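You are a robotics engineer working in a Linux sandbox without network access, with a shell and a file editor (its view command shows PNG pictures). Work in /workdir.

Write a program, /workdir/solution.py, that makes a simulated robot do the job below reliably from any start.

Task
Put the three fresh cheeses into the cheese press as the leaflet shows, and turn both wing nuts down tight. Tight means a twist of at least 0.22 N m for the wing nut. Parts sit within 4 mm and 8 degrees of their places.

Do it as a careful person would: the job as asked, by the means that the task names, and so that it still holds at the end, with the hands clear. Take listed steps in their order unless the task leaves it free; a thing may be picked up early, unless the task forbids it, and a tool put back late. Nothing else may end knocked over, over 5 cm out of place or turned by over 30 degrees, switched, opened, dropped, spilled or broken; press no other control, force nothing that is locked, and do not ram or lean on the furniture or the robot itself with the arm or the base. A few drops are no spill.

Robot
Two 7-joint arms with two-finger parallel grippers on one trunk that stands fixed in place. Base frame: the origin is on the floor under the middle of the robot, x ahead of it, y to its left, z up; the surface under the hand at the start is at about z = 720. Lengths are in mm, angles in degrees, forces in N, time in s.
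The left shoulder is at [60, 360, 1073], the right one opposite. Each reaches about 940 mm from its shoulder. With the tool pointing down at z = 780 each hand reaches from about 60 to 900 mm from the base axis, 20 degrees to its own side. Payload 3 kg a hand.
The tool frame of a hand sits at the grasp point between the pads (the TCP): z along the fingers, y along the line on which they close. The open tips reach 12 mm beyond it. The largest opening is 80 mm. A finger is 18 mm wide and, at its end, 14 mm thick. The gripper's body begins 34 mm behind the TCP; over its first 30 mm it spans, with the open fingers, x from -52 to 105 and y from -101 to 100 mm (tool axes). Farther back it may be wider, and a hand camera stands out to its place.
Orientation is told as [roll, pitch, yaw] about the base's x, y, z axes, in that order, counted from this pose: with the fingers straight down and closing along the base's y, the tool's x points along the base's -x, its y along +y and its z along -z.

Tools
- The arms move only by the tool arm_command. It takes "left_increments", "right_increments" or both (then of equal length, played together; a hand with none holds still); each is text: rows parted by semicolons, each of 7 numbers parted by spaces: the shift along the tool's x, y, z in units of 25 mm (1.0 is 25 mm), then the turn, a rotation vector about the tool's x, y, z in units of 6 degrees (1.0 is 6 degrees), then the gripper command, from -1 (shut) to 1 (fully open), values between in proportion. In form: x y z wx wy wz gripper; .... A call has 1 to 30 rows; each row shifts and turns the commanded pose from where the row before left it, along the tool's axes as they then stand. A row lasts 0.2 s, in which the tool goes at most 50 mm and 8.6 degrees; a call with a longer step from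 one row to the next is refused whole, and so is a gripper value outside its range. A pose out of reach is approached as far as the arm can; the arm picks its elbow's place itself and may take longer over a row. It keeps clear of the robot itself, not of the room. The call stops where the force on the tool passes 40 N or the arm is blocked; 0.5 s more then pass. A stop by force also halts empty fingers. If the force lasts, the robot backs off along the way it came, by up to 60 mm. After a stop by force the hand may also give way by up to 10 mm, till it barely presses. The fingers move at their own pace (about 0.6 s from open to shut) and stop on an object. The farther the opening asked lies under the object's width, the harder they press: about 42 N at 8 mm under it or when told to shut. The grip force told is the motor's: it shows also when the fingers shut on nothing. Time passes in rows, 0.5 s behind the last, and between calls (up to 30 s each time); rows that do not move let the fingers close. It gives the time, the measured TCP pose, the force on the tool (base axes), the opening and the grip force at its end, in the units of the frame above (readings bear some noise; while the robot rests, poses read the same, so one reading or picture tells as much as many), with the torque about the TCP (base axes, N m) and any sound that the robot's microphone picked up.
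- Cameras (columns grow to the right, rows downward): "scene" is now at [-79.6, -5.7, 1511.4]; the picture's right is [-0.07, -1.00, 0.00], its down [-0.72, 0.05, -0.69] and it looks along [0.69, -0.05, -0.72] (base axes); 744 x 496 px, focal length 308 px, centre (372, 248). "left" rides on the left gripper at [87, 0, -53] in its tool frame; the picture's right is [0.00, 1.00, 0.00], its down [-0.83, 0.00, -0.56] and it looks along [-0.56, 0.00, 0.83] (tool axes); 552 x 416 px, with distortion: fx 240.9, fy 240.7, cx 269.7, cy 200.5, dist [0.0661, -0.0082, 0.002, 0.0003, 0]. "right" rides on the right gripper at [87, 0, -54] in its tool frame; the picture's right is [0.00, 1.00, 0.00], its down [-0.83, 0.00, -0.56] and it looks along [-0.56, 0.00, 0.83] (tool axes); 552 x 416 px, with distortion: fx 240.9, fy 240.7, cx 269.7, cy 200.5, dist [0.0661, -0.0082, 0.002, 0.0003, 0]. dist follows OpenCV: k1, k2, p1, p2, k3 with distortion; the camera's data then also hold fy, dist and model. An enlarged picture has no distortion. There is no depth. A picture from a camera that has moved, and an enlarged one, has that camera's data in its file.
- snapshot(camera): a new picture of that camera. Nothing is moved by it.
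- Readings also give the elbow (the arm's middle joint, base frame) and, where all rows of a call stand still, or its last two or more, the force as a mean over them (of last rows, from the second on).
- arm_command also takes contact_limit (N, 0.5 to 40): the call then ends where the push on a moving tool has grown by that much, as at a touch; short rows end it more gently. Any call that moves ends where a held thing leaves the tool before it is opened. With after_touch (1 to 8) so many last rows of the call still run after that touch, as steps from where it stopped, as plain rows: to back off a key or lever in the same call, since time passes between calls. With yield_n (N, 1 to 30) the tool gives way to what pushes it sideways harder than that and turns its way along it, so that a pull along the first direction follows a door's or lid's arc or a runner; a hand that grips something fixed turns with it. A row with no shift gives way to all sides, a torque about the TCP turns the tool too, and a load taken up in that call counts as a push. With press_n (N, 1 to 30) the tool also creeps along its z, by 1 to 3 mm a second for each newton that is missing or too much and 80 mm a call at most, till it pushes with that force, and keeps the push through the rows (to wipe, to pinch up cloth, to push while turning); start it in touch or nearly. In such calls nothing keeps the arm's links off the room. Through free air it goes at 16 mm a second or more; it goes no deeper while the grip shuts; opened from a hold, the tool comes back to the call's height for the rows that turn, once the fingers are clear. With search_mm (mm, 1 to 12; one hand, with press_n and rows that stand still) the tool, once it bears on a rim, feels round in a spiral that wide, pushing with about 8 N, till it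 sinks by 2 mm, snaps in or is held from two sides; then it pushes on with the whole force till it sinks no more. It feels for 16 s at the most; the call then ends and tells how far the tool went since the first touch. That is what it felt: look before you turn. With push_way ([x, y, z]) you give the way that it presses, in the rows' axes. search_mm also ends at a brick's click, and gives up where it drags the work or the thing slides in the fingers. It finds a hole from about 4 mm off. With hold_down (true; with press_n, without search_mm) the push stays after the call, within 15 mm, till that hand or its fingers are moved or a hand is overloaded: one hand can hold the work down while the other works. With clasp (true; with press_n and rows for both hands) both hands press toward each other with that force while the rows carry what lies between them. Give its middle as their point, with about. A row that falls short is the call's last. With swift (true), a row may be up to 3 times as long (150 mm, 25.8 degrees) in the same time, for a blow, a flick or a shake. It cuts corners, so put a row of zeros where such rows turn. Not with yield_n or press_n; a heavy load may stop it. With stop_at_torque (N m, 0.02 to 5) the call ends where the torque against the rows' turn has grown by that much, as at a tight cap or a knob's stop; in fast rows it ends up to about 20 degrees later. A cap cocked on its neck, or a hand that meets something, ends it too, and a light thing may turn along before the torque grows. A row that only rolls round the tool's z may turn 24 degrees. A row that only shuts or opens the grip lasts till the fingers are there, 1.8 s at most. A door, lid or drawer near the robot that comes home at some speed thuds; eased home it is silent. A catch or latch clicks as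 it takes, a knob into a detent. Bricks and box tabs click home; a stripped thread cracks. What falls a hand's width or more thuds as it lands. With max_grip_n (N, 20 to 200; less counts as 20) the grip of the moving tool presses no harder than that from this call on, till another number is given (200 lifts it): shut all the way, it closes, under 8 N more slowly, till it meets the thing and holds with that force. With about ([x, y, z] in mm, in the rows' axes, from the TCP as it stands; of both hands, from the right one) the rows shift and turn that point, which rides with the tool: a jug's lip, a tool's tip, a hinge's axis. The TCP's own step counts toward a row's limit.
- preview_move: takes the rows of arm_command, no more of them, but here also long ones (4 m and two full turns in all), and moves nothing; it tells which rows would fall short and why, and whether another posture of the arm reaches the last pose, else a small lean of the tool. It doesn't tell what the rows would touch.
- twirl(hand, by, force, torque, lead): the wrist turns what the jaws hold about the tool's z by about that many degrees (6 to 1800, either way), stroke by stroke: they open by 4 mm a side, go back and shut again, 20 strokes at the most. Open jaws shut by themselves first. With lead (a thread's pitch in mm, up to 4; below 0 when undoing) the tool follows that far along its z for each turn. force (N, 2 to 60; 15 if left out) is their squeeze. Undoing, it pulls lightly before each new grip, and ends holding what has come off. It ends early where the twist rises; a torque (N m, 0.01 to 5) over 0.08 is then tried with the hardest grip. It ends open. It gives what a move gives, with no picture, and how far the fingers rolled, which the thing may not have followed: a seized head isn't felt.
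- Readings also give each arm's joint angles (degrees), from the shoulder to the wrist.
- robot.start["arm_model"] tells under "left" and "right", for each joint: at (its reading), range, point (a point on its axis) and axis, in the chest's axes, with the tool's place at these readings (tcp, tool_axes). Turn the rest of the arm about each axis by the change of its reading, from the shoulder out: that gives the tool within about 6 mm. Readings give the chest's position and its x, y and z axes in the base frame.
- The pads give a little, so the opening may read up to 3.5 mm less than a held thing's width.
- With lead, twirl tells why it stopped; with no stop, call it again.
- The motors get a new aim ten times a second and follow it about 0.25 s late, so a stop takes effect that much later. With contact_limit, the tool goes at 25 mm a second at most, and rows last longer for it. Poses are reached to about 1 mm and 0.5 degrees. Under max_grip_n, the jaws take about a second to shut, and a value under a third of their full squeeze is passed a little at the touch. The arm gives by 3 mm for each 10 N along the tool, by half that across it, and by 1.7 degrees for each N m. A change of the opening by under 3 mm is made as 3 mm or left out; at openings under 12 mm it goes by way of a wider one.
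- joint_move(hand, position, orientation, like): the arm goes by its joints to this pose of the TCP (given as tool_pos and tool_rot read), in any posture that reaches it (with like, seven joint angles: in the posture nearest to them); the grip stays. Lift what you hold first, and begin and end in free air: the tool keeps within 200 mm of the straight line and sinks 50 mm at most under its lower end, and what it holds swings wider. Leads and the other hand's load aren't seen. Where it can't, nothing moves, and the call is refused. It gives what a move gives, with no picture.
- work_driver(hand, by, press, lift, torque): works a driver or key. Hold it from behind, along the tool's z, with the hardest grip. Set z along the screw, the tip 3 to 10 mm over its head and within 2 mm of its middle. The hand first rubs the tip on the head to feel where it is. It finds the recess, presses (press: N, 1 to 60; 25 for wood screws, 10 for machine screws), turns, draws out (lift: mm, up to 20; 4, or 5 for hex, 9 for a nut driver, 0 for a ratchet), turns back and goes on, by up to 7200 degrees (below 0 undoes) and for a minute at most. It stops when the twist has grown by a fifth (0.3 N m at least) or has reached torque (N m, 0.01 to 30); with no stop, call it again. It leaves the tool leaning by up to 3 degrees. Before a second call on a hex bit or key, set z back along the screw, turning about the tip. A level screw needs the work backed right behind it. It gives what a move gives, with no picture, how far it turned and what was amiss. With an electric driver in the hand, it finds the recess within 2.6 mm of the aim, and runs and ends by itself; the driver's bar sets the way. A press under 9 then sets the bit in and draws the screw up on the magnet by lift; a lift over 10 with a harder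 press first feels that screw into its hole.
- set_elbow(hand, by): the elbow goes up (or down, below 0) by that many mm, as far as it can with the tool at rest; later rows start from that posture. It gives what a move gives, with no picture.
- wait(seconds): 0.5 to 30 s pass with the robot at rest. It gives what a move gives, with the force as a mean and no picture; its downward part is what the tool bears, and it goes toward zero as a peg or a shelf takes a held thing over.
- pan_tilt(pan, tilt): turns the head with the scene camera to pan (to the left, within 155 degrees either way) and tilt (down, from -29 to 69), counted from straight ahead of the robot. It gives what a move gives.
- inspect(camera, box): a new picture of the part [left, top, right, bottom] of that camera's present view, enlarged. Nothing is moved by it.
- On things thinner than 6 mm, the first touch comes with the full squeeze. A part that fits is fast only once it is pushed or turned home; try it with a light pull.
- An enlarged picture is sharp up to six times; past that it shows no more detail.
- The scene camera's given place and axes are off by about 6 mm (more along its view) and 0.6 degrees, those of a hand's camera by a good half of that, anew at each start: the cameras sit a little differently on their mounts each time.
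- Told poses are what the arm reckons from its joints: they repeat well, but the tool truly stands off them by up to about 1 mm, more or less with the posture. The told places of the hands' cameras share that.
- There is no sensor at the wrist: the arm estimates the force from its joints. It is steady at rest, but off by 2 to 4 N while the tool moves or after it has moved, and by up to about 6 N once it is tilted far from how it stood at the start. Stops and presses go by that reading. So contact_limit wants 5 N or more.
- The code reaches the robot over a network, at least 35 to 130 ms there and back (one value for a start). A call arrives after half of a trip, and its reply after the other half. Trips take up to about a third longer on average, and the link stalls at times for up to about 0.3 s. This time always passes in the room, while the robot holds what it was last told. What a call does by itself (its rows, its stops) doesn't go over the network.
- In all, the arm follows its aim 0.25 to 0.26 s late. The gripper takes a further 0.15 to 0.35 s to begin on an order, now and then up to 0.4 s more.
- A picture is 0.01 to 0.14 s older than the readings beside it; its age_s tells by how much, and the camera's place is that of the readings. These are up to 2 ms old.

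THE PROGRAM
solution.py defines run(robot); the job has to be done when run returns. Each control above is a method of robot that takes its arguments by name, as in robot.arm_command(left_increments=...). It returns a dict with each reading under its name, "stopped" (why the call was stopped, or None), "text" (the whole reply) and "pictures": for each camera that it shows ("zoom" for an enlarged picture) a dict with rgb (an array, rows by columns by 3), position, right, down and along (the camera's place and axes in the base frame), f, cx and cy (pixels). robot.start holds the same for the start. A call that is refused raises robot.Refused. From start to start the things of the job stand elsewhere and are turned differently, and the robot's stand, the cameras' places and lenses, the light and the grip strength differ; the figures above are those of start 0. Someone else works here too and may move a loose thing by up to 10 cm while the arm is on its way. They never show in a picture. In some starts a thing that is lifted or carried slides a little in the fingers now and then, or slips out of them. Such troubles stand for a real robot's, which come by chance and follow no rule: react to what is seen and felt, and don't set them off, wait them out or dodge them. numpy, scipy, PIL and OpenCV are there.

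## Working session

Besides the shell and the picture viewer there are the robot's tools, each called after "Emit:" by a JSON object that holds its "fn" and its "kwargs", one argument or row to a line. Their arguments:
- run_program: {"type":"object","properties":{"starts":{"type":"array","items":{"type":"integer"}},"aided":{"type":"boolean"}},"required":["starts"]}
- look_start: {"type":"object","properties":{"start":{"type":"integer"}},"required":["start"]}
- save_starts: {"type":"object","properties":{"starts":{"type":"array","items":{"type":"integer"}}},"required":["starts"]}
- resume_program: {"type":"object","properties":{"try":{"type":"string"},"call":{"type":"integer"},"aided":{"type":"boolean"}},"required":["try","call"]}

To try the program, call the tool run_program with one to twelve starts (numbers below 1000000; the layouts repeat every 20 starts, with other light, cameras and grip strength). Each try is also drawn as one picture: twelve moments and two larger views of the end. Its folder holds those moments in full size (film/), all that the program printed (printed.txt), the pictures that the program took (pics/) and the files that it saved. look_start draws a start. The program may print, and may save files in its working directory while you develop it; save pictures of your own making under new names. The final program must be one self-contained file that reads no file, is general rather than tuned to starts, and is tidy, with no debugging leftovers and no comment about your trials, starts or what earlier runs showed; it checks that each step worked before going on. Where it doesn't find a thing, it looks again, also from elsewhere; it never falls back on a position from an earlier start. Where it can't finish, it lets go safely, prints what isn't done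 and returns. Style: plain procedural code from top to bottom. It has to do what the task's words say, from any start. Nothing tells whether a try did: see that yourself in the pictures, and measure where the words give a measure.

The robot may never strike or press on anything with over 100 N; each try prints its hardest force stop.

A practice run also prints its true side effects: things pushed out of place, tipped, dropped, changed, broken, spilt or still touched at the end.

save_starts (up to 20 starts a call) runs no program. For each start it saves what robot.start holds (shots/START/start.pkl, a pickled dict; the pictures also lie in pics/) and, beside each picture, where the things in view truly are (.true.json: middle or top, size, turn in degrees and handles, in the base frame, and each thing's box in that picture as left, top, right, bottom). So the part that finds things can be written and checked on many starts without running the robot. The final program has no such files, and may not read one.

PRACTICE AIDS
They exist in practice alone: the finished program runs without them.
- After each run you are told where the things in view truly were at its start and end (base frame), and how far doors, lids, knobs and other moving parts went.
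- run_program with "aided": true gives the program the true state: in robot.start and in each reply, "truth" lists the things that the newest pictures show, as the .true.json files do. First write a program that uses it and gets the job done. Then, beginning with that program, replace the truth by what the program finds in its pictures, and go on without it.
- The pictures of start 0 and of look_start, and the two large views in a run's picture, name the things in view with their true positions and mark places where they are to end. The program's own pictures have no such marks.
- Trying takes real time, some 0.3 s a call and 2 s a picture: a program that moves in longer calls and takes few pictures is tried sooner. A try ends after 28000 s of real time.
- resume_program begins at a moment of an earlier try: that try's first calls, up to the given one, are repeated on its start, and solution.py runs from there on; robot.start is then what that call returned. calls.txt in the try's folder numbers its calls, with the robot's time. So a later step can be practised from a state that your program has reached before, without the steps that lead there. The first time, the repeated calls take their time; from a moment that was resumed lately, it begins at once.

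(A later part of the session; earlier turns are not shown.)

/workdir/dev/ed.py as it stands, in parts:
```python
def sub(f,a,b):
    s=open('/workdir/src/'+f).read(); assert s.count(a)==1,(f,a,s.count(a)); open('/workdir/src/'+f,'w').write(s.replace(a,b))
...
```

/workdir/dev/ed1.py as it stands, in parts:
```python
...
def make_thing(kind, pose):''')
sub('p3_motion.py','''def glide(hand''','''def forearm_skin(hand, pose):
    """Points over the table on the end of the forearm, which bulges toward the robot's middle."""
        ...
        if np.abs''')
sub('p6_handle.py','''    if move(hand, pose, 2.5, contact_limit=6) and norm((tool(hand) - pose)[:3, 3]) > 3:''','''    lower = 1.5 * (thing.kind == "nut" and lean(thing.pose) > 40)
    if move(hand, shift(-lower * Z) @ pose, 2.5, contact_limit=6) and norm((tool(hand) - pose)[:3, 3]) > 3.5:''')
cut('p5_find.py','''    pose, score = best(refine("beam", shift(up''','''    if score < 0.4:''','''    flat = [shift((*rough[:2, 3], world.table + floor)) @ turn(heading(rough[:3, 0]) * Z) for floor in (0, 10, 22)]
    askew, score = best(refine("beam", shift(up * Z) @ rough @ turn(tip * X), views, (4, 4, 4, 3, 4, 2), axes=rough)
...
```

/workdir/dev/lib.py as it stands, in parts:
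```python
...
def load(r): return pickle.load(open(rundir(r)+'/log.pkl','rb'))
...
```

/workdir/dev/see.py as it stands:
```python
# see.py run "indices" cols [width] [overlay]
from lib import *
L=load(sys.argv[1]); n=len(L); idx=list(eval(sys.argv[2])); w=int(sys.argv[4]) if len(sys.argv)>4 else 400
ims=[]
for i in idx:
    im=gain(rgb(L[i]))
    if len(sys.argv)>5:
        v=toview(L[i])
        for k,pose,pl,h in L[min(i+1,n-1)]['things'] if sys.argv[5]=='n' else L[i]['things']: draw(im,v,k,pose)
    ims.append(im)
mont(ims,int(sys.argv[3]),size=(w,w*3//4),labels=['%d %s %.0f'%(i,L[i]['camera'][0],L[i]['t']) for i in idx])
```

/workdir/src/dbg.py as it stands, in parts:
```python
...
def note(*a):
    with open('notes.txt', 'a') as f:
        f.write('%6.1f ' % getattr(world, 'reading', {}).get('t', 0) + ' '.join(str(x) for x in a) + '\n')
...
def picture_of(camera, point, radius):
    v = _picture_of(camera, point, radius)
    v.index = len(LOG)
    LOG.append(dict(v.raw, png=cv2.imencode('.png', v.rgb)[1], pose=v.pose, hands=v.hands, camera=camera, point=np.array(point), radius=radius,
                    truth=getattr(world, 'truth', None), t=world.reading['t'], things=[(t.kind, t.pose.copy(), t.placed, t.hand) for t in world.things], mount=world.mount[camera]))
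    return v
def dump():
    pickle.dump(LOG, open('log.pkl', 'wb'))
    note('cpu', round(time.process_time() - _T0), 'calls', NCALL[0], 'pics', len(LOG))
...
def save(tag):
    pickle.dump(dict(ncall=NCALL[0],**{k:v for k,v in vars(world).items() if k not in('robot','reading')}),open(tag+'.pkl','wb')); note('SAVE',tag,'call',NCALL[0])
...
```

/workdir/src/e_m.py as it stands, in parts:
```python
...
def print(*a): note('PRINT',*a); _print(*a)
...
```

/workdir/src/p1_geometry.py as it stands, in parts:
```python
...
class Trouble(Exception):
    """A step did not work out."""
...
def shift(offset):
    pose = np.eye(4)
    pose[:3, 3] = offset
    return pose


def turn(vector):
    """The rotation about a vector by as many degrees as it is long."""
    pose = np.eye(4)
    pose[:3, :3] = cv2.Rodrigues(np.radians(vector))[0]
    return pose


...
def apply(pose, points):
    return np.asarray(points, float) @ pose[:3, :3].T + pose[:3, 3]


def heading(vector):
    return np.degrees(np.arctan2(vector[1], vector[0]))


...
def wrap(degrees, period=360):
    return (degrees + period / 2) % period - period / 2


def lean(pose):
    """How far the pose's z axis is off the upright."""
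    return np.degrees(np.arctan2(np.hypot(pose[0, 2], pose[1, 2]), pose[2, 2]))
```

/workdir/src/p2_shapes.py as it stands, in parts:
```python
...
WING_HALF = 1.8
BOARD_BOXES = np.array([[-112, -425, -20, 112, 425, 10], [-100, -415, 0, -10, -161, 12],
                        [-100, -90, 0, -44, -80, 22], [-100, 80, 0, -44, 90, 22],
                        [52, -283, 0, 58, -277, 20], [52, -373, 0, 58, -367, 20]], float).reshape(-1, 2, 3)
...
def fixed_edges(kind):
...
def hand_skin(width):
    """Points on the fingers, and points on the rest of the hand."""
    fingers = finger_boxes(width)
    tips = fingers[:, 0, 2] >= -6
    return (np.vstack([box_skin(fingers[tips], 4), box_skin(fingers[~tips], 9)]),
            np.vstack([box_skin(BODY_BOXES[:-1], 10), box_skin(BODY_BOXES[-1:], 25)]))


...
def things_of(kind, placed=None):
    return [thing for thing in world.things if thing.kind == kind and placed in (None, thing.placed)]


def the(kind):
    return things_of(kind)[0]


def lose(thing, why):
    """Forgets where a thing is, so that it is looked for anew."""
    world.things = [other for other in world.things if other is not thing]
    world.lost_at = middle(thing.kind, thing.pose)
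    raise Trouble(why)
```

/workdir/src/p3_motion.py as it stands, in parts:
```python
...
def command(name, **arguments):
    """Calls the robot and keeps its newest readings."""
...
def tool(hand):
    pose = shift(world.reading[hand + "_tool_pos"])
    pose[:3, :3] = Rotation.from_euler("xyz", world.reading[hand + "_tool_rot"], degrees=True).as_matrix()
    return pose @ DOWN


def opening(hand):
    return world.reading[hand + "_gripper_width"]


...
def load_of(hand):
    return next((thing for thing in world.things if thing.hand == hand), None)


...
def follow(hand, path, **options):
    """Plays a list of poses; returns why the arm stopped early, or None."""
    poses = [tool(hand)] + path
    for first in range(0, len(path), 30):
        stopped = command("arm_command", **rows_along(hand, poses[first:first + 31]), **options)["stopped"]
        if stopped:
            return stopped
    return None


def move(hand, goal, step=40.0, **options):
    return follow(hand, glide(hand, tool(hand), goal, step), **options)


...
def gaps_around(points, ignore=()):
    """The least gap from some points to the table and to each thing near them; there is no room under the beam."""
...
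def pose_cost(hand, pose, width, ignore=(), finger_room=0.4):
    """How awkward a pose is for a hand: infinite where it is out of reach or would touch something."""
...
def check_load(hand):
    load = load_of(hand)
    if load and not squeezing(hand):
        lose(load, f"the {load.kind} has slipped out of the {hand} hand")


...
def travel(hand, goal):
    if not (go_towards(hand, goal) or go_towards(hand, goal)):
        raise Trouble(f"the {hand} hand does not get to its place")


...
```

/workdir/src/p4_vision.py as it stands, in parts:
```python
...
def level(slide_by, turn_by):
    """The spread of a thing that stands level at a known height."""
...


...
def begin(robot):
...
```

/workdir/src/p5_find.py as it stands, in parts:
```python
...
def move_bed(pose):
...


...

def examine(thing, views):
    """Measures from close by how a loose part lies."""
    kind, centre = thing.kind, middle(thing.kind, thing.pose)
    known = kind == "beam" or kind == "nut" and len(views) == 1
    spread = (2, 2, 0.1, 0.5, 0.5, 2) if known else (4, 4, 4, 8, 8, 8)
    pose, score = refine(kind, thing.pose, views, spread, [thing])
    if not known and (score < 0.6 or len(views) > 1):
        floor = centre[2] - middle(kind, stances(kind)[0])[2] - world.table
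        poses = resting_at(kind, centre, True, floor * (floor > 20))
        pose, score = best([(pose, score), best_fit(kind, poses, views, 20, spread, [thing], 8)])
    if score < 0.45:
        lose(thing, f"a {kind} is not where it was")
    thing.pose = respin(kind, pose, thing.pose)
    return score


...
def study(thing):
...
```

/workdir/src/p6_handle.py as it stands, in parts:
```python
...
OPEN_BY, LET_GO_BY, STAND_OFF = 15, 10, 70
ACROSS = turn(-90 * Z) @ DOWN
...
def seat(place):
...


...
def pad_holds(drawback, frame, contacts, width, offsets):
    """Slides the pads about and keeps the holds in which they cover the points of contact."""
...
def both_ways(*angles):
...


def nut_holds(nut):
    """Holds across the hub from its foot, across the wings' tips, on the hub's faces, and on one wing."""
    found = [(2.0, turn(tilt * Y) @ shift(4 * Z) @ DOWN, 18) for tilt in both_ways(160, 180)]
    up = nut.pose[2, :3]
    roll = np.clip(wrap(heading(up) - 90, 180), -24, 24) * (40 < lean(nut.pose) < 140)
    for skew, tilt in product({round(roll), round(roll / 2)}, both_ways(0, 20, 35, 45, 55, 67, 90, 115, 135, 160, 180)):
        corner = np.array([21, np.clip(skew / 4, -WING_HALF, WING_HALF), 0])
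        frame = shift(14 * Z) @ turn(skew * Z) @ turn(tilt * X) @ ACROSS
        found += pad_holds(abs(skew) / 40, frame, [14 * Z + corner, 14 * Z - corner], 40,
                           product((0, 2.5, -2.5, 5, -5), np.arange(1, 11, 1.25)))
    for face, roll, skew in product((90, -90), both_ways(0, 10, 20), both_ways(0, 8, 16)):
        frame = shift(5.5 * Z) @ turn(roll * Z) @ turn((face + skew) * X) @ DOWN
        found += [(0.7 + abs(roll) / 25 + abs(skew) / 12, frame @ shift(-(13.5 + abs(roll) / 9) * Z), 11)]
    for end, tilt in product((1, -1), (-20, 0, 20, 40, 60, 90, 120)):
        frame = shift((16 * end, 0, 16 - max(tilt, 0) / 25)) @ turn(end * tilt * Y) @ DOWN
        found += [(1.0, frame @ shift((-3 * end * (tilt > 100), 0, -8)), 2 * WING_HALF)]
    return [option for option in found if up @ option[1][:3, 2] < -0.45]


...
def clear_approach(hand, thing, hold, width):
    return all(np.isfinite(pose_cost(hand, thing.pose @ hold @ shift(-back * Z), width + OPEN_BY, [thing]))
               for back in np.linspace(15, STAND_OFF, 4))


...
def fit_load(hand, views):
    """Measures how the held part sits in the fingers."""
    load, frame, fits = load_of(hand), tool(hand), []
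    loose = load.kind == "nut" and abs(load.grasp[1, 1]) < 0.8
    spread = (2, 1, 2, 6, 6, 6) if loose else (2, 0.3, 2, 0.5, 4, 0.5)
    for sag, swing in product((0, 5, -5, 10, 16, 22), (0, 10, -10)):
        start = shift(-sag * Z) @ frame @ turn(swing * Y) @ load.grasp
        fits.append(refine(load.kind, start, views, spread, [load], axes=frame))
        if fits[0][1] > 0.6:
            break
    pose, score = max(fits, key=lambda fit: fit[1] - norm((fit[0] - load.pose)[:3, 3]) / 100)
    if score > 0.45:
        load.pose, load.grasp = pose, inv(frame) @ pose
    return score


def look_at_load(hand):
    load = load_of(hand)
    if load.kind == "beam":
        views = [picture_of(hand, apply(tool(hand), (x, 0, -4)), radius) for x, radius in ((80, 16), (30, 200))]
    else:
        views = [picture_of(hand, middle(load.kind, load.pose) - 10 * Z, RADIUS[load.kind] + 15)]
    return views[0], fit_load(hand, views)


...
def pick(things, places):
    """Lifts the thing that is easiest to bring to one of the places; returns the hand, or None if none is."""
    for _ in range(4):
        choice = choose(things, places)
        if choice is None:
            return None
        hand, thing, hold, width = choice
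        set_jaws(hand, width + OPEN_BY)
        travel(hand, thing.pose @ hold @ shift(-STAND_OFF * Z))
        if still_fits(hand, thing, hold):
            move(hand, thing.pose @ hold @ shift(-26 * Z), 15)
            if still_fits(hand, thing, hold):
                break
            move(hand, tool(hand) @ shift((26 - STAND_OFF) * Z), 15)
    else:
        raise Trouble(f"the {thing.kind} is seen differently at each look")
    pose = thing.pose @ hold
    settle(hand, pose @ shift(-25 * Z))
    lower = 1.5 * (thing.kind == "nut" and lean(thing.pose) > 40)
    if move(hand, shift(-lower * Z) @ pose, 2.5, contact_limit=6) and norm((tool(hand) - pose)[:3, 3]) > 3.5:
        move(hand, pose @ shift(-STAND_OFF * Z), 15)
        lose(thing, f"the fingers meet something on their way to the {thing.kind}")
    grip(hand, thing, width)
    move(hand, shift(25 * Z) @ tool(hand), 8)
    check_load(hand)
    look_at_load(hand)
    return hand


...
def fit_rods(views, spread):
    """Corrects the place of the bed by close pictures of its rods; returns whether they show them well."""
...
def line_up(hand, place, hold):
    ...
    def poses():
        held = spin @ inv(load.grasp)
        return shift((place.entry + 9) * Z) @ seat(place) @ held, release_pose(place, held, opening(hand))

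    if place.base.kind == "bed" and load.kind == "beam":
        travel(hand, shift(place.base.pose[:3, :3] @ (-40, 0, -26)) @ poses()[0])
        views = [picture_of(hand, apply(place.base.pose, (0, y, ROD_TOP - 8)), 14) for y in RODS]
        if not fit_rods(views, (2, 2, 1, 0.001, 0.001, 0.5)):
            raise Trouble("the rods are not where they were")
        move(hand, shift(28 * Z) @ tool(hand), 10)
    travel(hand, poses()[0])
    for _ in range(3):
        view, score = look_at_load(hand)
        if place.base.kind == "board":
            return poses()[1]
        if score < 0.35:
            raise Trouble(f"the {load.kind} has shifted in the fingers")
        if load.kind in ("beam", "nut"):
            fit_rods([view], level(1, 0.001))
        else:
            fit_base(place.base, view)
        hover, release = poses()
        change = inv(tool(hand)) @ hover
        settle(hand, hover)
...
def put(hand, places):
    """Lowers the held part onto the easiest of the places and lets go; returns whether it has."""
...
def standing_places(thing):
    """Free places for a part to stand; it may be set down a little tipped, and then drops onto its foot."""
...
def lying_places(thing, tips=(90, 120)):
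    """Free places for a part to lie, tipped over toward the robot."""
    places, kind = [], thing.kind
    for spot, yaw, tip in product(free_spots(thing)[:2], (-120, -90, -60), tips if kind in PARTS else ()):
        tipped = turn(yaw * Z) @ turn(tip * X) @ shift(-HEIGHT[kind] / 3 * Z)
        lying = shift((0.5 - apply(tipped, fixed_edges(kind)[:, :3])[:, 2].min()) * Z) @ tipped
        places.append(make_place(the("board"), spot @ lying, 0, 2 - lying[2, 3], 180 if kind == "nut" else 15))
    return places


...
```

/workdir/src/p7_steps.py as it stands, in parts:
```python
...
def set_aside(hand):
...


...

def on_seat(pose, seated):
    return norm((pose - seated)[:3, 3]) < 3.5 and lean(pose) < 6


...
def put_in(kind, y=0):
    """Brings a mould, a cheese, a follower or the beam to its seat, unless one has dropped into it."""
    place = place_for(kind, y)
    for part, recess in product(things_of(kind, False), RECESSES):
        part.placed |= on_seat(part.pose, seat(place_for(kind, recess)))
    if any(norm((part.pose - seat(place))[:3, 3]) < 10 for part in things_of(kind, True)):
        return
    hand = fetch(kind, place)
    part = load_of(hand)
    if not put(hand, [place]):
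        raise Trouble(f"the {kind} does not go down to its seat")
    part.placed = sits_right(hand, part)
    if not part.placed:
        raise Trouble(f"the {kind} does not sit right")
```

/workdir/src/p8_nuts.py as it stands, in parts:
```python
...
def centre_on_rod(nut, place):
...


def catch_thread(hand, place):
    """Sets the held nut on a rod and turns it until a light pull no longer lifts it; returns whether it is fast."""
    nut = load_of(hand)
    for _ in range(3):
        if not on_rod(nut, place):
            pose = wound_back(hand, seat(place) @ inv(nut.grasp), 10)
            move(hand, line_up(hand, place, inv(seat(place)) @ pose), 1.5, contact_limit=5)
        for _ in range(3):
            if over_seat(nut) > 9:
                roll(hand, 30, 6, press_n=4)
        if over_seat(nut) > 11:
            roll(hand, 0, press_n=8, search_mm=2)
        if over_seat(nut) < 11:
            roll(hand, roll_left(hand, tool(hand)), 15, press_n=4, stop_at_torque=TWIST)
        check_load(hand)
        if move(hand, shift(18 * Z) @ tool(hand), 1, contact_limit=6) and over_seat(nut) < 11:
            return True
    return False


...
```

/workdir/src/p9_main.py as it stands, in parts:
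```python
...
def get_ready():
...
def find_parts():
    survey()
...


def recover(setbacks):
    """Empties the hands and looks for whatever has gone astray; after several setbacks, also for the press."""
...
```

```bash
cd /workdir; awk '$1>730 && $1<1000' runs/039_start63/notes.txt | grep -v 'real\|SAVE' | cut -c1-200; echo; awk '$1>1360 && $1<1520' runs/039_start65/notes.txt | grep -v 'real\|SAVE'| cut -c1-200
```

```text
 732.0 grip 39.3 31.9
 733.5 fit_load #114 0.75 d [-0.3 -0.4  1.5] [-0.5 -0.9  1.6] ERR [ 0.6 -0.8  0.4] tilt 90.2/90
 743.3 fit_load #115 0.81 d [ 1.1 -0.6  0.5] [ 0.2 -0.   0.4] ERR [-0.2  0.  -0.2] tilt 23.9/24
 743.3 line_up sw -1,-22 roll 77
 755.4 examine nut #116 0.69 d [-0.5  0.2 -6.2] [-15.1 -21.  -72.1] ERR [ 0.5  0.  -2.3] tilt 0.3/0
 760.9   POSTURE left [-129.   57.  115.  146.  -51.   75.   19.] [431.1, 501.3, 1020.0]
 761.7   POSTURE left [-129.   57.  115.  146.  -51.   75.   19.] [431.3, 500.9, 1020.1]
 766.3   joint_move left [-129.   57.  115.  146.  -51.   75.   19.] -> [-27. -23.   6. 151.   3.  52. -23.] [430.0, 500.4, 1019.8] 4.6s
 766.3 choose ->('bed', 0) right nut at [556.   3. 718.] lean 0 hold [ 0.  0. 15.] 0 w 17 sw -0,-0 roll 3 cpu 71
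 773.1 examine nut #118 0.68 d [1.5 1.3 0. ] [ 0.3  0.3 -0.5] ERR [ 2.   1.3 -2.3] tilt 0.3/0
 774.6 examine nut #119 0.66 d [-0.2  1.3  0. ] [0.1 0.2 0.7] ERR [ 1.9  2.5 -2.3] tilt 0.4/0
 784.0 grip 16.1 32.1
 785.6 fit_load #120 0.71 d [ 0.9 -3.4  3.2] [-0.4  0.3  0.3] ERR [ 2.3 -0.6  0.8] tilt 0.2/0
 795.6 fit_load #121 0.75 d [ 1.   0.1 -0.4] [ 0.1  0.  -0.1] ERR [0.6 1.  1.2] tilt 0.7/0
 795.6 fit_rods 0.00 d [0. 0. 0.] [ 0. -0.  0.]
 799.1 line_up sw -1,-0 roll 141
 801.5   STOP arm_command stopped in row 9 (right hand): the force on the tool changed by as much as was asked; the commanded pose now l
 833.1 fit_load #122 0.77 d [-0.3  0.5  0.7] [-0.4  0.8 -0.1] ERR [0.7 0.3 0.4] tilt 0.6/1
 833.1 fit_rods 0.00 d [0. 0. 0.] [ 0. -0.  0.]
 836.6 line_up sw 0,-1 roll 141
 838.9   STOP arm_command stopped in row 8 (right hand): the force on the tool changed by as much as was asked; the commanded pose now l
 856.3   STOP arm_command stopped in row 1 (right hand): it sank and bears again, or is held from two sides; the commanded pose is now t
 878.9 fit_load #123 0.75 d [-0.3 -0.5  0.2] [-3.4  6.5  0.3] ERR [1.1 1.1 0.7] tilt 8.0/9
 878.9 fit_rods 0.00 d [0. 0. 0.] [ 0. -0.  0.]
 882.4 fit_load #124 0.78 d [ 0.3 -0.1 -0.2] [-0.2  0.3  0.2] ERR [1.1 0.3 0.4] tilt 1.0/2
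 882.4 fit_rods 0.00 d [0. 0. 0.] [ 0. -0.  0.]
 885.8 line_up sw 4,-6 roll 141
 887.9   STOP arm_command stopped in row 8 (right hand): the force on the tool changed by as much as was asked; the commanded pose now l
 911.0   STOP arm_command stopped in row 2 (right hand): the force on the tool changed by as much as was asked; the commanded pose now l
 911.0 catch_thread False h 15.5
 911.0 PRINT start the right nut: the nut does not take the thread
 917.9 fit_load #125 0.73 d [0.4 0.6 0.1] [ 0.   0.1 -0.2] ERR [ 2.3 -0.6  1.3] tilt 0.5/1
 917.9 line_up sw -8,1 roll 1
 932.4 choose []->('bed', 0) none cpu 76
 941.5 examine nut #126 0.74 d [-0.6  0.6 -1.4] [ -0.   -0.6 -74.5] ERR [ 1.3  0.4 -1.4] tilt 0.5/0
 947.3   POSTURE left [-136.   47.  119.  148.  -43.   67.   13.] [429.4, 500.9, 1018.5]
 948.1   POSTURE left [-136.   47.  120.  147.  -43.   67.   13.] [429.5, 500.7, 1020.2]
 953.1   joint_move left [-136.   47.  120.  147.  -43.   67.   13.] -> [-28. -23.   7. 150.   3.  53. -23.] [429.9, 500.0, 1020.0] 5.0s
 953.1 choose ->('bed', 0) right nut at [555.   3. 719.] lean 1 hold [ 0.  0. 15.] 0 w 17 sw -0,-0 roll 2 cpu 77
 960.0 examine nut #128 0.71 d [1.  1.2 0. ] [ 0.3  0.3 -0.6] ERR [ 2.3  1.5 -1.4] tilt 0.2/0
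 961.6 examine nut #129 0.69 d [0.3 1.3 0. ] [0.1 0.2 0.7] ERR [ 2.7  2.8 -1.4] tilt 0.1/0
 971.7 grip 16.1 32.3
 973.3 fit_load #130 0.72 d [ 0.4 -2.1  2.1] [ 0.3  0.  -0.1] ERR [2.  0.6 0.5] tilt 0.5/0
 983.5 fit_load #131 0.73 d [ 0.8  0.5 -0.7] [ 0.2 -0.1 -0.3] ERR [0.7 0.5 0. ] tilt 0.9/2
 983.5 fit_rods 0.00 d [0. 0. 0.] [ 0. -0.  0.]
 987.0 fit_load #132 0.74 d [0.1 0.6 0.4] [ 0.2 -0.3 -0.1] ERR [0.9 0.  0.2] tilt 1.2/2
 987.0 fit_rods 1.00 d [0.3 2.5 0. ] [-0. -0. -0.]
 990.6 fit_load #133 0.74 d [ 0.3 -0.6  0.2] [ 0.1  0.2 -0.1] ERR [1.  0.1 0.2] tilt 1.0/1
 990.6 fit_rods 1.00 d [-0.1 -0.3  0. ] [-0. -0. -0.]
 994.1 line_up sw -0,1 roll 141
 996.6   STOP arm_command stopped in row 9 (right hand): the force on the tool changed by as much as was asked; the commanded pose now l

1366.1 examine nut #179 0.78 d [ 0.7  2.3 -0. ] [-0.2  0.3  0.2] ERR [1.5 1.8 0.6] tilt 0.5/0
1367.9 examine nut #180 0.76 d [-0.1  0.3 -0. ] [-0.   0.4 -0.3] ERR [1.5 2.2 0.6] tilt 0.3/0
1378.3 grip 16.1 31.8
1379.9 fit_load #181 0.73 d [ 1.2 -1.5 -1. ] [-0.4  0.3  0. ] ERR [ 1.7  1.1 -1. ] tilt 0.0/0
1391.9 fit_load #182 0.43 d [0. 0. 0.] [ 0. -0.  0.] ERR [-0.5 -1.8 -0.3] tilt 0.8/1
1391.9 fit_rods 1.00 d [ 1.7 -2.4  0. ] [ 0.  0. -0.]
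1395.9 fit_load #183 0.64 d [ 1.4 -1.1  0.9] [-0.5  0.2  0.3] ERR [ 0.4 -3.   0.2] tilt 0.7/1
1395.9 fit_rods 1.00 d [-0.1 -0.1  0. ] [ 0. -0.  0.]
1400.0 fit_load #184 0.74 d [ 0.8  0.8 -1.1] [ 0.3 -0.1 -0.2] ERR [ 1.7 -1.3 -0.4] tilt 1.2/1
1400.0 fit_rods 1.00 d [ 0.2  0.  -0. ] [ 0. -0. -0.]
1403.7 line_up sw -0,-0 roll 141
1406.5   STOP arm_command stopped in row 11 (left hand): the force on the tool changed by as much as was asked; the commanded pose now l
1425.0   STOP arm_command stopped in row 1 (left hand): it sank and bears again, or is held from two sides; the commanded pose is now th
1430.8   STOP arm_command stopped in row 8 (left hand): the force on the tool changed by as much as was asked; the commanded pose now li
1430.8 catch_thread True h 6.2
1430.8 fit_load #185 0.77 d [ 0.9 -0.7 -0. ] [ 0.1 -0.1  0.1] ERR [ 3.2 -0.7 -0.8] tilt 0.2/0
1441.2 stroke left 180 False h 5.6 [755.4, 89.9, 881.0] F [-1.1, 6.9, 0.5] w 16.0
1452.4 PRINT start the left nut: the fingers have missed the nut's hub
1465.9 see_on_rod 0.75 d [-1.9  0.3  0.2] [ 0.  -0.  -1.8] h 1.2 ERR [0.7 0.3 0.2] tilt 0.0/0
1477.7 stroke right 120 False h 0.8 [740.7, -171.3, 875.6] F [-0.6, -1.3, 0.9] w 16.0
1492.6 stroke right 120 False h 0.4 [740.5, -171.2, 874.8] F [-0.6, 1.0, 0.1] w 16.1
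1503.4   joint_move right [ -1. -24. -20. 150. -10.  53. -12.] -> [-28. -23.   7. 150.   4.  52. -24.] [430.0, -499.9, 1020.0] 1.6s
1509.5 see_on_rod 0.85 d [ 3.8  0.3 -0.1] [ 0.   0.  66.2] h 5.5 ERR [ 0.7  1.  -0.5] tilt 0.0/0
1518.7 stroke left 180 False h 4.9 [757.5, 84.5, 880.6] F [-0.2, -5.0, -0.8] w 16.1
```

```bash
cd /workdir; awk '$1>1120 && $1<1600' runs/039_start63/notes.txt | grep -v 'real\|SAVE\|POSTURE\|joint_move\|none cpu' | cut -c1-190; cd dev; python3 see.py 039_start63 "[121,122,124,131,132,133]" 3 450
```

```text
1120.4 stroke right 180 False h 0.9 [755.7, -81.8, 876.2] F [0.2, 0.1, 2.6] w 16.1
1141.1 examine nut #135 0.60 d [ 1.1  3.9 -5.1] [-36.4  11.8   0.5] ERR [2.3 0.3 0.8] tilt 90.2/90
1141.1 choose ->('board', 0) right nut at [ 846. -349.  730.] lean 90 hold [ 2.  6. 11.] 67 w 40 sw -5,-23 roll -58 cpu 81
1147.1 examine nut #137 0.74 d [-2.  -1.1  0. ] [ 0.  -0.2  0.2] ERR [ 0.3 -0.8  0.8] tilt 90.3/90
1148.7 examine nut #138 0.69 d [ 0.6 -0.2 -0. ] [-0.2  0.1 -0.1] ERR [ 0.9 -1.   0.7] tilt 90.3/90
1154.4   STOP arm_command stopped in row 9 (right hand): the force on the tool changed by as much as was asked; the commanded pose now l
1156.1 PRINT start the left nut: the fingers meet something on their way to the nut
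1170.5 find_again nut missing []
1185.0 examine nut #140 0.60 d [ 0.1  0.5 -6. ] [ 2.5 -0.3  0.7] ERR [2.1 0.2 0.5] tilt 89.9/90
1185.0 choose ->('board', 0) right nut at [ 846. -349.  729.] lean 90 hold [ 2.  6. 11.] 67 w 40 sw -5,-22 roll -58 cpu 85
1191.6 examine nut #142 0.77 d [-1.3 -1.2 -0. ] [-0.2 -0.  -0.5] ERR [ 0.8 -0.8  0.4] tilt 90.0/90
1193.1 examine nut #143 0.67 d [ 0.5 -0.   0.1] [ 0.2 -0.2  0.1] ERR [ 1.3 -0.9  0.5] tilt 90.1/90
1202.5 grip 39.3 31.6
1203.8   STOP arm_command stopped in row 4 (right hand): the held thing left the tool; the commanded pose is now the measured one
1203.8   SLIP right nut rows 5 from [ 834. -348.  736.] at [ 834. -348.  751.] to [ 834. -348.  761.] F 24.9 
1203.8 PRINT start the left nut: the nut has slipped out of the right hand
1218.8 find_again nut missing []
1232.8 examine nut #145 0.59 d [-1.5 -0.1 -1.3] [-0.9 -0.4 -0.1] ERR [ 1.1 -0.6 -0.4] tilt 89.1/90
1232.8 choose ->('board', 90) right nut at [ 844. -356.  728.] lean 89 hold [ 5. 15.  6.] 90 w 11 sw 1,-0 roll -17 cpu 89
1240.9 examine nut #147 0.68 d [ 1.1 -0.4  0. ] [ 0.3 -0.6  0.7] ERR [ 2.1 -1.1 -0.3] tilt 89.1/90
1242.7 examine nut #148 0.70 d [0.2 0.3 0. ] [ 0.1 -0.4 -0.4] ERR [ 2.3 -0.7 -0.3] tilt 89.3/90
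1252.1 grip 10.7 32.0
1253.7 fit_load #149 0.69 d [-2.  -2.2  0.8] [ 0.  -1.4  0.6] ERR [ 0.7 -1.2  1.2] tilt 89.9/90
1264.5 fit_load #150 0.71 d [ 0.6  0.5 -0.5] [-0.5 -0.1  0.7] ERR [ 2.3 -0.  -0.3] tilt 90.0/90
1264.5 line_up sw 19,0 roll 5
1284.1 examine nut #151 0.76 d [-1.3 -5.2 -2.6] [18.2 -0.  -4.9] ERR [ 0.9  0.5 -1.9] tilt 89.3/90
1297.6 choose ->('board', 0) right nut at [562.  38. 727.] lean 89 hold [-2.  7. 17.] 45 w 40 sw -3,-44 roll 91 cpu 92
1307.8 examine nut #153 0.75 d [1.2 0.9 0. ] [-0.  -0.1 -0.5] ERR [ 2.1  1.5 -1.9] tilt 89.4/90
1309.3 examine nut #154 0.64 d [-0.7 -0.  -0. ] [ 0.  0. -0.] ERR [ 1.4  1.5 -1.9] tilt 89.4/90
1315.7   STOP arm_command stopped in row 12 (right hand): the force on the tool changed by as much as was asked; the commanded pose now 
1317.5 PRINT start the left nut: the fingers meet something on their way to the nut
1344.7 find_bed_again d [ 0.8  0.1 -0. ] [-0.   0.  -0.1] ERR [  1.5  -0.5 -56. ] tilt 0.0/0 beyond -35
1352.8 find_again nut missing []
1361.6 examine nut #160 0.76 d [ 0.8 -0.4 -3.4] [ 7.8  0.9 -0.2] ERR [ 0.9  0.5 -2.2] tilt 89.4/90
1361.6 choose ->('board', 90) left nut at [562.  38. 727.] lean 89 hold [ 0. 14.  6.] 90 w 11 sw 19,-1 roll -16 cpu 98
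1368.5 examine nut #162 0.76 d [ 0.2 -0.1  0. ] [-0.3  0.  -0.6] ERR [ 1.1  0.5 -2.2] tilt 89.4/90
1370.1 examine nut #163 0.71 d [ 0.1 -0.6  0. ] [-0.6  0.1  0.3] ERR [ 1.3 -0.1 -2.2] tilt 89.3/90
1376.8   STOP arm_command stopped in row 12 (left hand): the force on the tool changed by as much as was asked; the commanded pose now l
1380.2 grip 10.7 31.4
1381.8 fit_load #164 0.83 d [2.1 1.2 1.4] [ 1.1  1.8 -0.6] ERR [ 1.7 -0.1  0. ] tilt 87.5/88
1384.7 fit_load #165 0.77 d [ 0.   0.9 -0.1] [ 1.  -0.7  0.2] ERR [ 1.4  1.1 -0.1] tilt 90.7/91
1384.7 line_up sw -2,-1 roll -4
1409.5 examine nut #166 0.74 d [ 1.3  2.  -1. ] [-18.4   0.5   0. ] ERR [ 1.9 -0.2 -0.4] tilt 89.4/90
1409.5 choose ->('board', 0) right nut at [565. -55. 729.] lean 89 hold [ 2.  6. 14.] 67 w 40 sw -0,-22 roll -77 cpu 102
1416.9 examine nut #168 0.76 d [0.6 0.3 0. ] [-0.1 -0.2  0.6] ERR [ 2.5 -0.  -0.4] tilt 89.7/90
1418.6 examine nut #169 0.78 d [0.5 0.  0.1] [-0.1 -0.3 -0.1] ERR [ 3.  -0.  -0.3] tilt 90.0/90
1425.0   STOP arm_command stopped in row 12 (right hand): the force on the tool changed by as much as was asked; the commanded pose now 
1428.0 grip 39.3 32.4
1429.7 fit_load #170 0.83 d [-0.8 -0.4  1.2] [-0.7 -0.2 -1.5] ERR [1.  0.1 0.4] tilt 90.2/90
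1432.1   STOP arm_command stopped in row 4 (right hand): the held thing left the tool; the commanded pose is now the measured one
1432.1   SLIP right nut rows 42 from [550. -56. 761.] at [551. -48. 752.] to [556.  43. 749.] F 32.2 
1442.5 PRINT start the left nut: the right hand does not get to its place
1444.5   STOP arm_command stopped in row 5 (right hand): the held thing left the tool; the commanded pose is now the measured one
1444.5   SLIP right nut rows 5 from [556.  43. 760.] at [556.   3. 737.] to [556.   3. 749.] F 24.8 
1444.5 PRINT start the left nut: the nut has slipped out of the right hand
1464.3 find_again nut missing []
1478.5 examine nut #172 0.62 d [  2.3  -1.9 -11.9] [ 1.3  4.2 -2.1] ERR [ 1.8 -0.7 -0.3] tilt 87.9/90
1478.5 choose ->('board', 0) right nut at [591. -12. 728.] lean 88 hold [ 2.  5. 14.] 67 w 40 sw 0,-21 roll -79 cpu 108
1484.6 examine nut #174 0.73 d [0.  0.6 0.1] [-0.1 -0.6  1.4] ERR [ 1.8 -0.3 -0.3] tilt 88.4/90
1486.1 examine nut #175 0.80 d [ 1.  -0.1  0.2] [-0.3 -0.6 -0.5] ERR [ 2.8 -0.3 -0.2] tilt 89.0/90
1492.7   STOP arm_command stopped in row 12 (right hand): the force on the tool changed by as much as was asked; the commanded pose now 
1495.7 grip 39.4 32.0
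1497.3 fit_load #176 0.84 d [-1.8 -0.5  0.9] [-0.  -0.9 -1.5] ERR [ 0.9 -0.6  0.7] tilt 89.9/89
1508.6 fit_load #177 0.81 d [1.1 0.9 1. ] [-0.9 -0.5  0.3] ERR [1.4 1.3 2.1] tilt 23.1/23
1508.6 line_up sw -3,-43 roll 92
1535.2 examine nut #178 0.74 d [-2.  -0.8 -5.4] [-15.2 -21.5 -71.7] ERR [ 0.6  0.1 -1.6] tilt 0.7/0
1535.2 choose ->('bed', 0) left nut at [554.  82. 718.] lean 1 hold [ 0.  0. 15.] 0 w 17 sw -0,-1 roll -21 cpu 110
1540.0 PRINT start the left nut: a nut is not where it was
1568.6 find_bed_again d [ 1.1 -0.4  0. ] [ 0.  -0.  -0.3] ERR [  2.6  -0.9 -56. ] tilt 0.0/0 beyond -34
1576.8 find_again nut missing []
1585.7 examine nut #186 0.84 d [ 0.5 -0.1 -1.6] [0.1 1.1 0.1] ERR [ 0.7 -0.2 -1.5] tilt 0.3/0
1585.7 choose ->('bed', 0) left nut at [557. 170. 719.] lean 0 hold [ 0.  0. 15.] 0 w 17 sw -0,-0 roll -9 cpu 114
1590.1 examine nut #188 0.79 d [ 0.  -0.6  0. ] [-0.1 -0.1  0.1] ERR [ 0.7 -0.7 -1.5] tilt 0.4/0
1591.6 examine nut #189 0.74 d [ 0.6 -0.6  0. ] [ 0.1 -0.2  0. ] ERR [ 1.3 -1.4 -1.4] tilt 0.6/0
```

View /workdir/a.png

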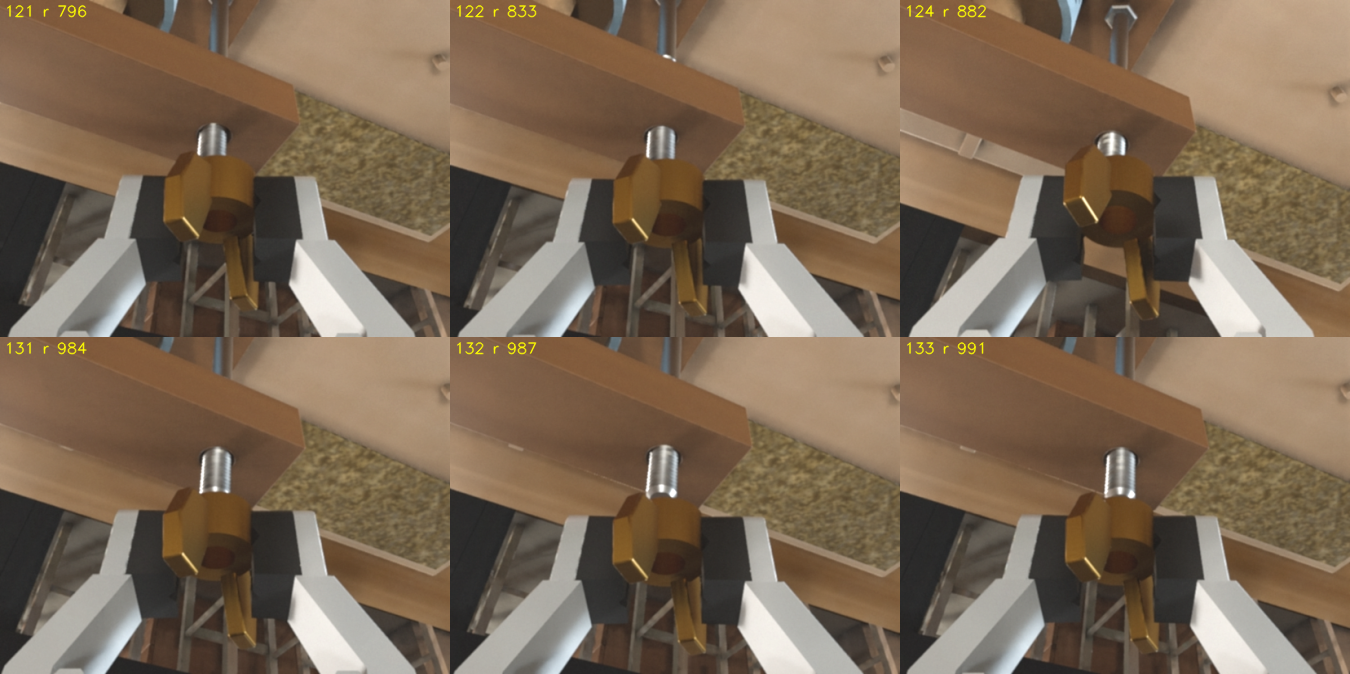

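```bash
cd /workdir; awk '$2>1424 && $2<1450' runs/039_start63/calls.txt | cut -c1-200; awk '$1>1425 && $1<1450' runs/039_start63/notes.txt | cut -c1-260; ls runs/039_start63 | grep -v pkl; cd dev; python3 see.py 039_start63 "[169,170,171,137,138,143]" 3 450
```

```text
874 1425.0 s arm_command
875 1426.6 s arm_command
876 1428.0 s wait
877 1429.7 s arm_command
878 1429.8 s inspect
879 1430.1 s preview_move
880 1432.1 s arm_command
881 1432.9 s arm_command
882 1440.1 s arm_command
883 1442.5 s arm_command
884 1442.7 s preview_move
885 1444.5 s arm_command
886 1446.5 s arm_command
1428.0 grip 39.3 32.4
1429.7 fit_load #170 0.83 d [-0.8 -0.4  1.2] [-0.7 -0.2 -1.5] ERR [1.  0.1 0.4] tilt 90.2/90
1432.1   STOP arm_command stopped in row 4 (right hand): the held thing left the tool; the commanded pose is now the measured one
1432.1   SLIP right nut rows 42 from [550. -56. 761.] at [551. -48. 752.] to [556.  43. 749.] F 32.2 
1442.5 PRINT start the left nut: the right hand does not get to its place
1442.5 SAVE recover_4_883 call 883
1442.5 real 1591
1444.5   STOP arm_command stopped in row 5 (right hand): the held thing left the tool; the commanded pose is now the measured one
1444.5   SLIP right nut rows 5 from [556.  43. 760.] at [556.   3. 737.] to [556.   3. 749.] F 24.8 
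1444.5 PRINT start the left nut: the nut has slipped out of the right hand
1444.5 SAVE recover_5_885 call 885
1444.5 real 1593
calls.txt
film
film.png
notes.txt
pics
printed.txt
solution.py
```

View /workdir/a.png

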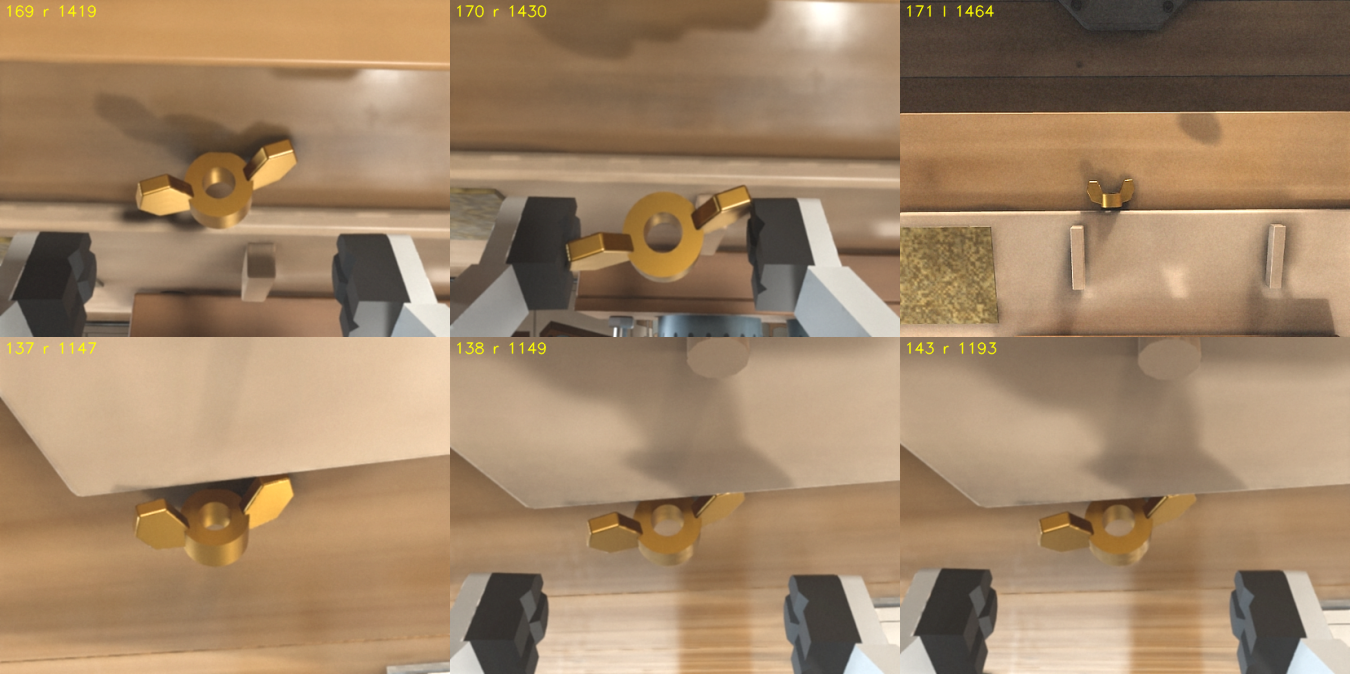

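```bash
cd /workdir/dev; python3 - <<'E'
from ed import *
# settle after a lagging arm
sub('p3_motion.py','''        if stopped:
            return stopped
    return None


def move(''','''        if stopped:
            return stopped
    if norm((tool(hand) - poses[-1])[:3, 3]) > 3:
        command("wait", seconds=1)
    return None


def move(''')
# rest on the support
sub('p5_find.py','''def examine(thing, views):
''','''def drop_to_rest(kind, pose):
    """How far a part is over the table or the board, wherever it comes nearest."""
    points = apply(inv(the("board").pose), apply(pose, fixed_edges(kind)[:, :3]))
    over = ((points[:, None, :2] > BOARD_BOXES[:, 0, :2] + 1.5) & (points[:, None, :2] < BOARD_BOXES[:, 1, :2] - 1.5))
    return (points[:, 2] - (over.all(2) * BOARD_BOXES[:, 1, 2]).max(1)).min()


def examine(thing, views):
''')
sub('p5_find.py','''        lose(thing, f"a {kind} is not where it was")
    thing.pose''','''        lose(thing, f"a {kind} is not where it was")
    if kind == "nut" and not known and abs(drop_to_rest(kind, pose)) < 4.5:
        pose = shift(-drop_to_rest(kind, pose) * Z) @ pose
    thing.pose''')
sub('p6_handle.py','''    lower = 1.5 * (thing.kind == "nut" and lean(thing.pose) > 40)
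    if move(hand, shift(-lower * Z) @ pose, 2.5, contact_limit=6) and norm((tool(hand) - pose)[:3, 3]) > 3.5:
        move(hand, pose @ shift(-STAND_OFF * Z), 15)
        lose(thing, f"the fingers meet something on their way to the {thing.kind}")
''','''    if move(hand, pose, 2.5, contact_limit=6):
        if norm((tool(hand) - pose)[:3, 3]) > 3.5:
            move(hand, pose @ shift(-STAND_OFF * Z), 15)
            lose(thing, f"the fingers meet something on their way to the {thing.kind}")
        move(hand, shift(0.6 * Z) @ tool(hand))
''')
sub('p6_handle.py','''product((90, -90), both_ways(0, 10, 20), both_ways(0, 8, 16)):''','''product((90, -90), both_ways(0, 10, 15, 20, 25), both_ways(0, 4, 8, 12, 16)):''')
sub('p6_handle.py','shift(-(13.5 + abs(roll) / 9) * Z), 11)]','shift(-max(14.6, 13.9 + abs(roll) / 9) * Z), 11)]')
sub('p6_handle.py','''shift((0.5 - apply(tipped, fixed_edges(kind)[:, :3])[:, 2].min()) * Z) @ tipped''','''shift((-1 - apply(tipped, fixed_edges(kind)[:, :3])[:, 2].min()) * Z) @ tipped''')
sub('p7_steps.py','''def on_seat(pose, seated):
    return norm((pose - seated)[:3, 3]) < 3.5 and lean(pose) < 6
''','''def on_seat(kind, pose, seated):
    x, y, z = (pose - seated)[:3, 3]
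    return np.hypot(x, y) < 6 and abs(z) < 3.5 and lean(pose) < {"mould": 4, "beam": 3}.get(kind, 9)
''')
sub('p7_steps.py','on_seat(pose, seated):\n            return','on_seat(kind, pose, seated):\n            return')
sub('p7_steps.py','on_seat(part.pose,','on_seat(kind, part.pose,')
sub('p6_handle.py','''    return all(np.isfinite(pose_cost(hand, thing.pose @ hold @ shift(-back * Z), width + OPEN_BY, [thing]))
               for back in np.linspace(15, STAND_OFF, 4))
''','''    """Whether the fingers have room on their way to a part, and to close on it."""
    pose = thing.pose @ hold
    return (gaps_around(apply(pose, hand_skin(round(width))[0]), [thing]).min() > -1
            and all(np.isfinite(pose_cost(hand, pose @ shift(-back * Z), width + OPEN_BY, [thing]))
                    for back in np.linspace(15, STAND_OFF, 4)))
''')
sub('p6_handle.py','''    if score > 0.45:
        base.pose = pose
''','''    if score > 0.6 or score > 0.45 and norm((pose - base.pose)[:3, 3]) < 2.5:
        base.pose = pose
''')
sub('p6_handle.py','''        move(hand, shift(28 * Z) @ tool(hand), 10)
    travel(hand, poses()[0])
''','''        move(hand, shift(28 * Z) @ tool(hand), 10)
    if place.base.kind == "bed" and load.kind == "nut":
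        travel(hand, shift(14 * Z) @ poses()[0])
        if not fit_rods([picture_of(hand, apply(seat(place), place.entry * Z), 25)], level(2, 0.001)):
            raise Trouble("the rod is not where it was")
    travel(hand, poses()[0])
''')
sub('p8_nuts.py','search_mm=2','search_mm=3')
sub('p8_nuts.py','''    look_at_load(hand)
    centre_on_rod(nut, place)
''','''    look_at_load(hand)
    move_bed(shift((nut.pose - seat(place))[:3, 3] * (1, 1, 0)) @ the("bed").pose)
    centre_on_rod(nut, place)
''')
E
cat > ../src/e_g.py <<'E'
VAR=SimpleNamespace(skew=0.5,touch=0)
def nut_holds_var(nut):
    up = nut.pose[2, :3]; found=[]
    roll = np.clip(wrap(heading(up) - 90, 180), -24, 24) * (40 < lean(nut.pose) < 140)
    skew=round(roll*VAR.skew); rest=roll-skew
    for tilt in both_ways(55,67):
        corner = np.array([21, np.clip(rest, -WING_HALF, WING_HALF) if VAR.skew<0.4 else np.clip(skew/4,-WING_HALF,WING_HALF), 0])
        if VAR.skew<0.4: corner[1]=np.sign(roll)*WING_HALF
        frame = shift(14 * Z) @ turn(skew * Z) @ turn(tilt * X) @ ACROSS
        found += pad_holds(0, frame, [14 * Z + corner, 14 * Z - corner], 40, product(np.arange(-6,6.1,1.5), np.arange(1, 11, 0.6)))
    return [o for o in found if up @ o[1][:3, 2] < -0.45]
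def tips(hand):
    n=load_of(hand); p=apply(n.grasp,[(21,0,14),(-21,0,14)]); p=p[np.argsort(-p[:,2])]
    return 'low %s high %s'%(p[0,::2].round(1),p[1,::2].round(1))
def run(robot):
    global nut_holds
    begin(robot); get_ready(); find_parts(); save('parts')
    rng=np.random.default_rng(int(robot.start['left_tool_pos'][0]*10))
    plain=nut_holds; k=0; spot=None
    for i in range(14):
        try:
            if k: recover(1)
            k=0
            nut=min(things_of('nut'),key=lambda n:norm(n.pose[:2,3]-(560,0)))
            study(nut)
            ready=70<lean(nut.pose)<105 and nut.pose[2,3]<732 and nut.pose[0,3]<650
            hand=None
            if ready:
                VAR.skew=[0,0.25,0.5][rng.integers(3)]; nut_holds=nut_holds_var
                roll=wrap(heading(nut.pose[2,:3])-90,180)
                note('TRY skew',VAR.skew,'roll %.0f'%roll)
                try: hand=pick([nut],standing_places(nut))
                finally: nut_holds=plain
                if hand:
                    a=tips(hand); w=opening(hand)
                    for j in range(2):
                        move(hand,shift(20*Z)@tool(hand)); move(hand,shift(-20*Z)@tool(hand)); command('wait',seconds=3)
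                    check_load(hand); look_at_load(hand)
                    note('RESULT',hand,a,w,'->',tips(hand),opening(hand))
                else: note('RESULT nohold')
            if not hand: hand=pick([nut],lying_places(nut,(90,))) or pick([nut],lying_places(nut))
            pl=lying_places(nut,(90,)); pl=[pl[j] for j in rng.permutation(len(pl))]
            if not any(put(hand,[p]) for p in pl): set_aside(hand)
        except Trouble as t: print(t); k=1
    dump(); note('real %.0f'%(time.time()-_W0))
E
cd ..; ./mk.sh dbg.py e_g.py
```

```text
(no output)
```

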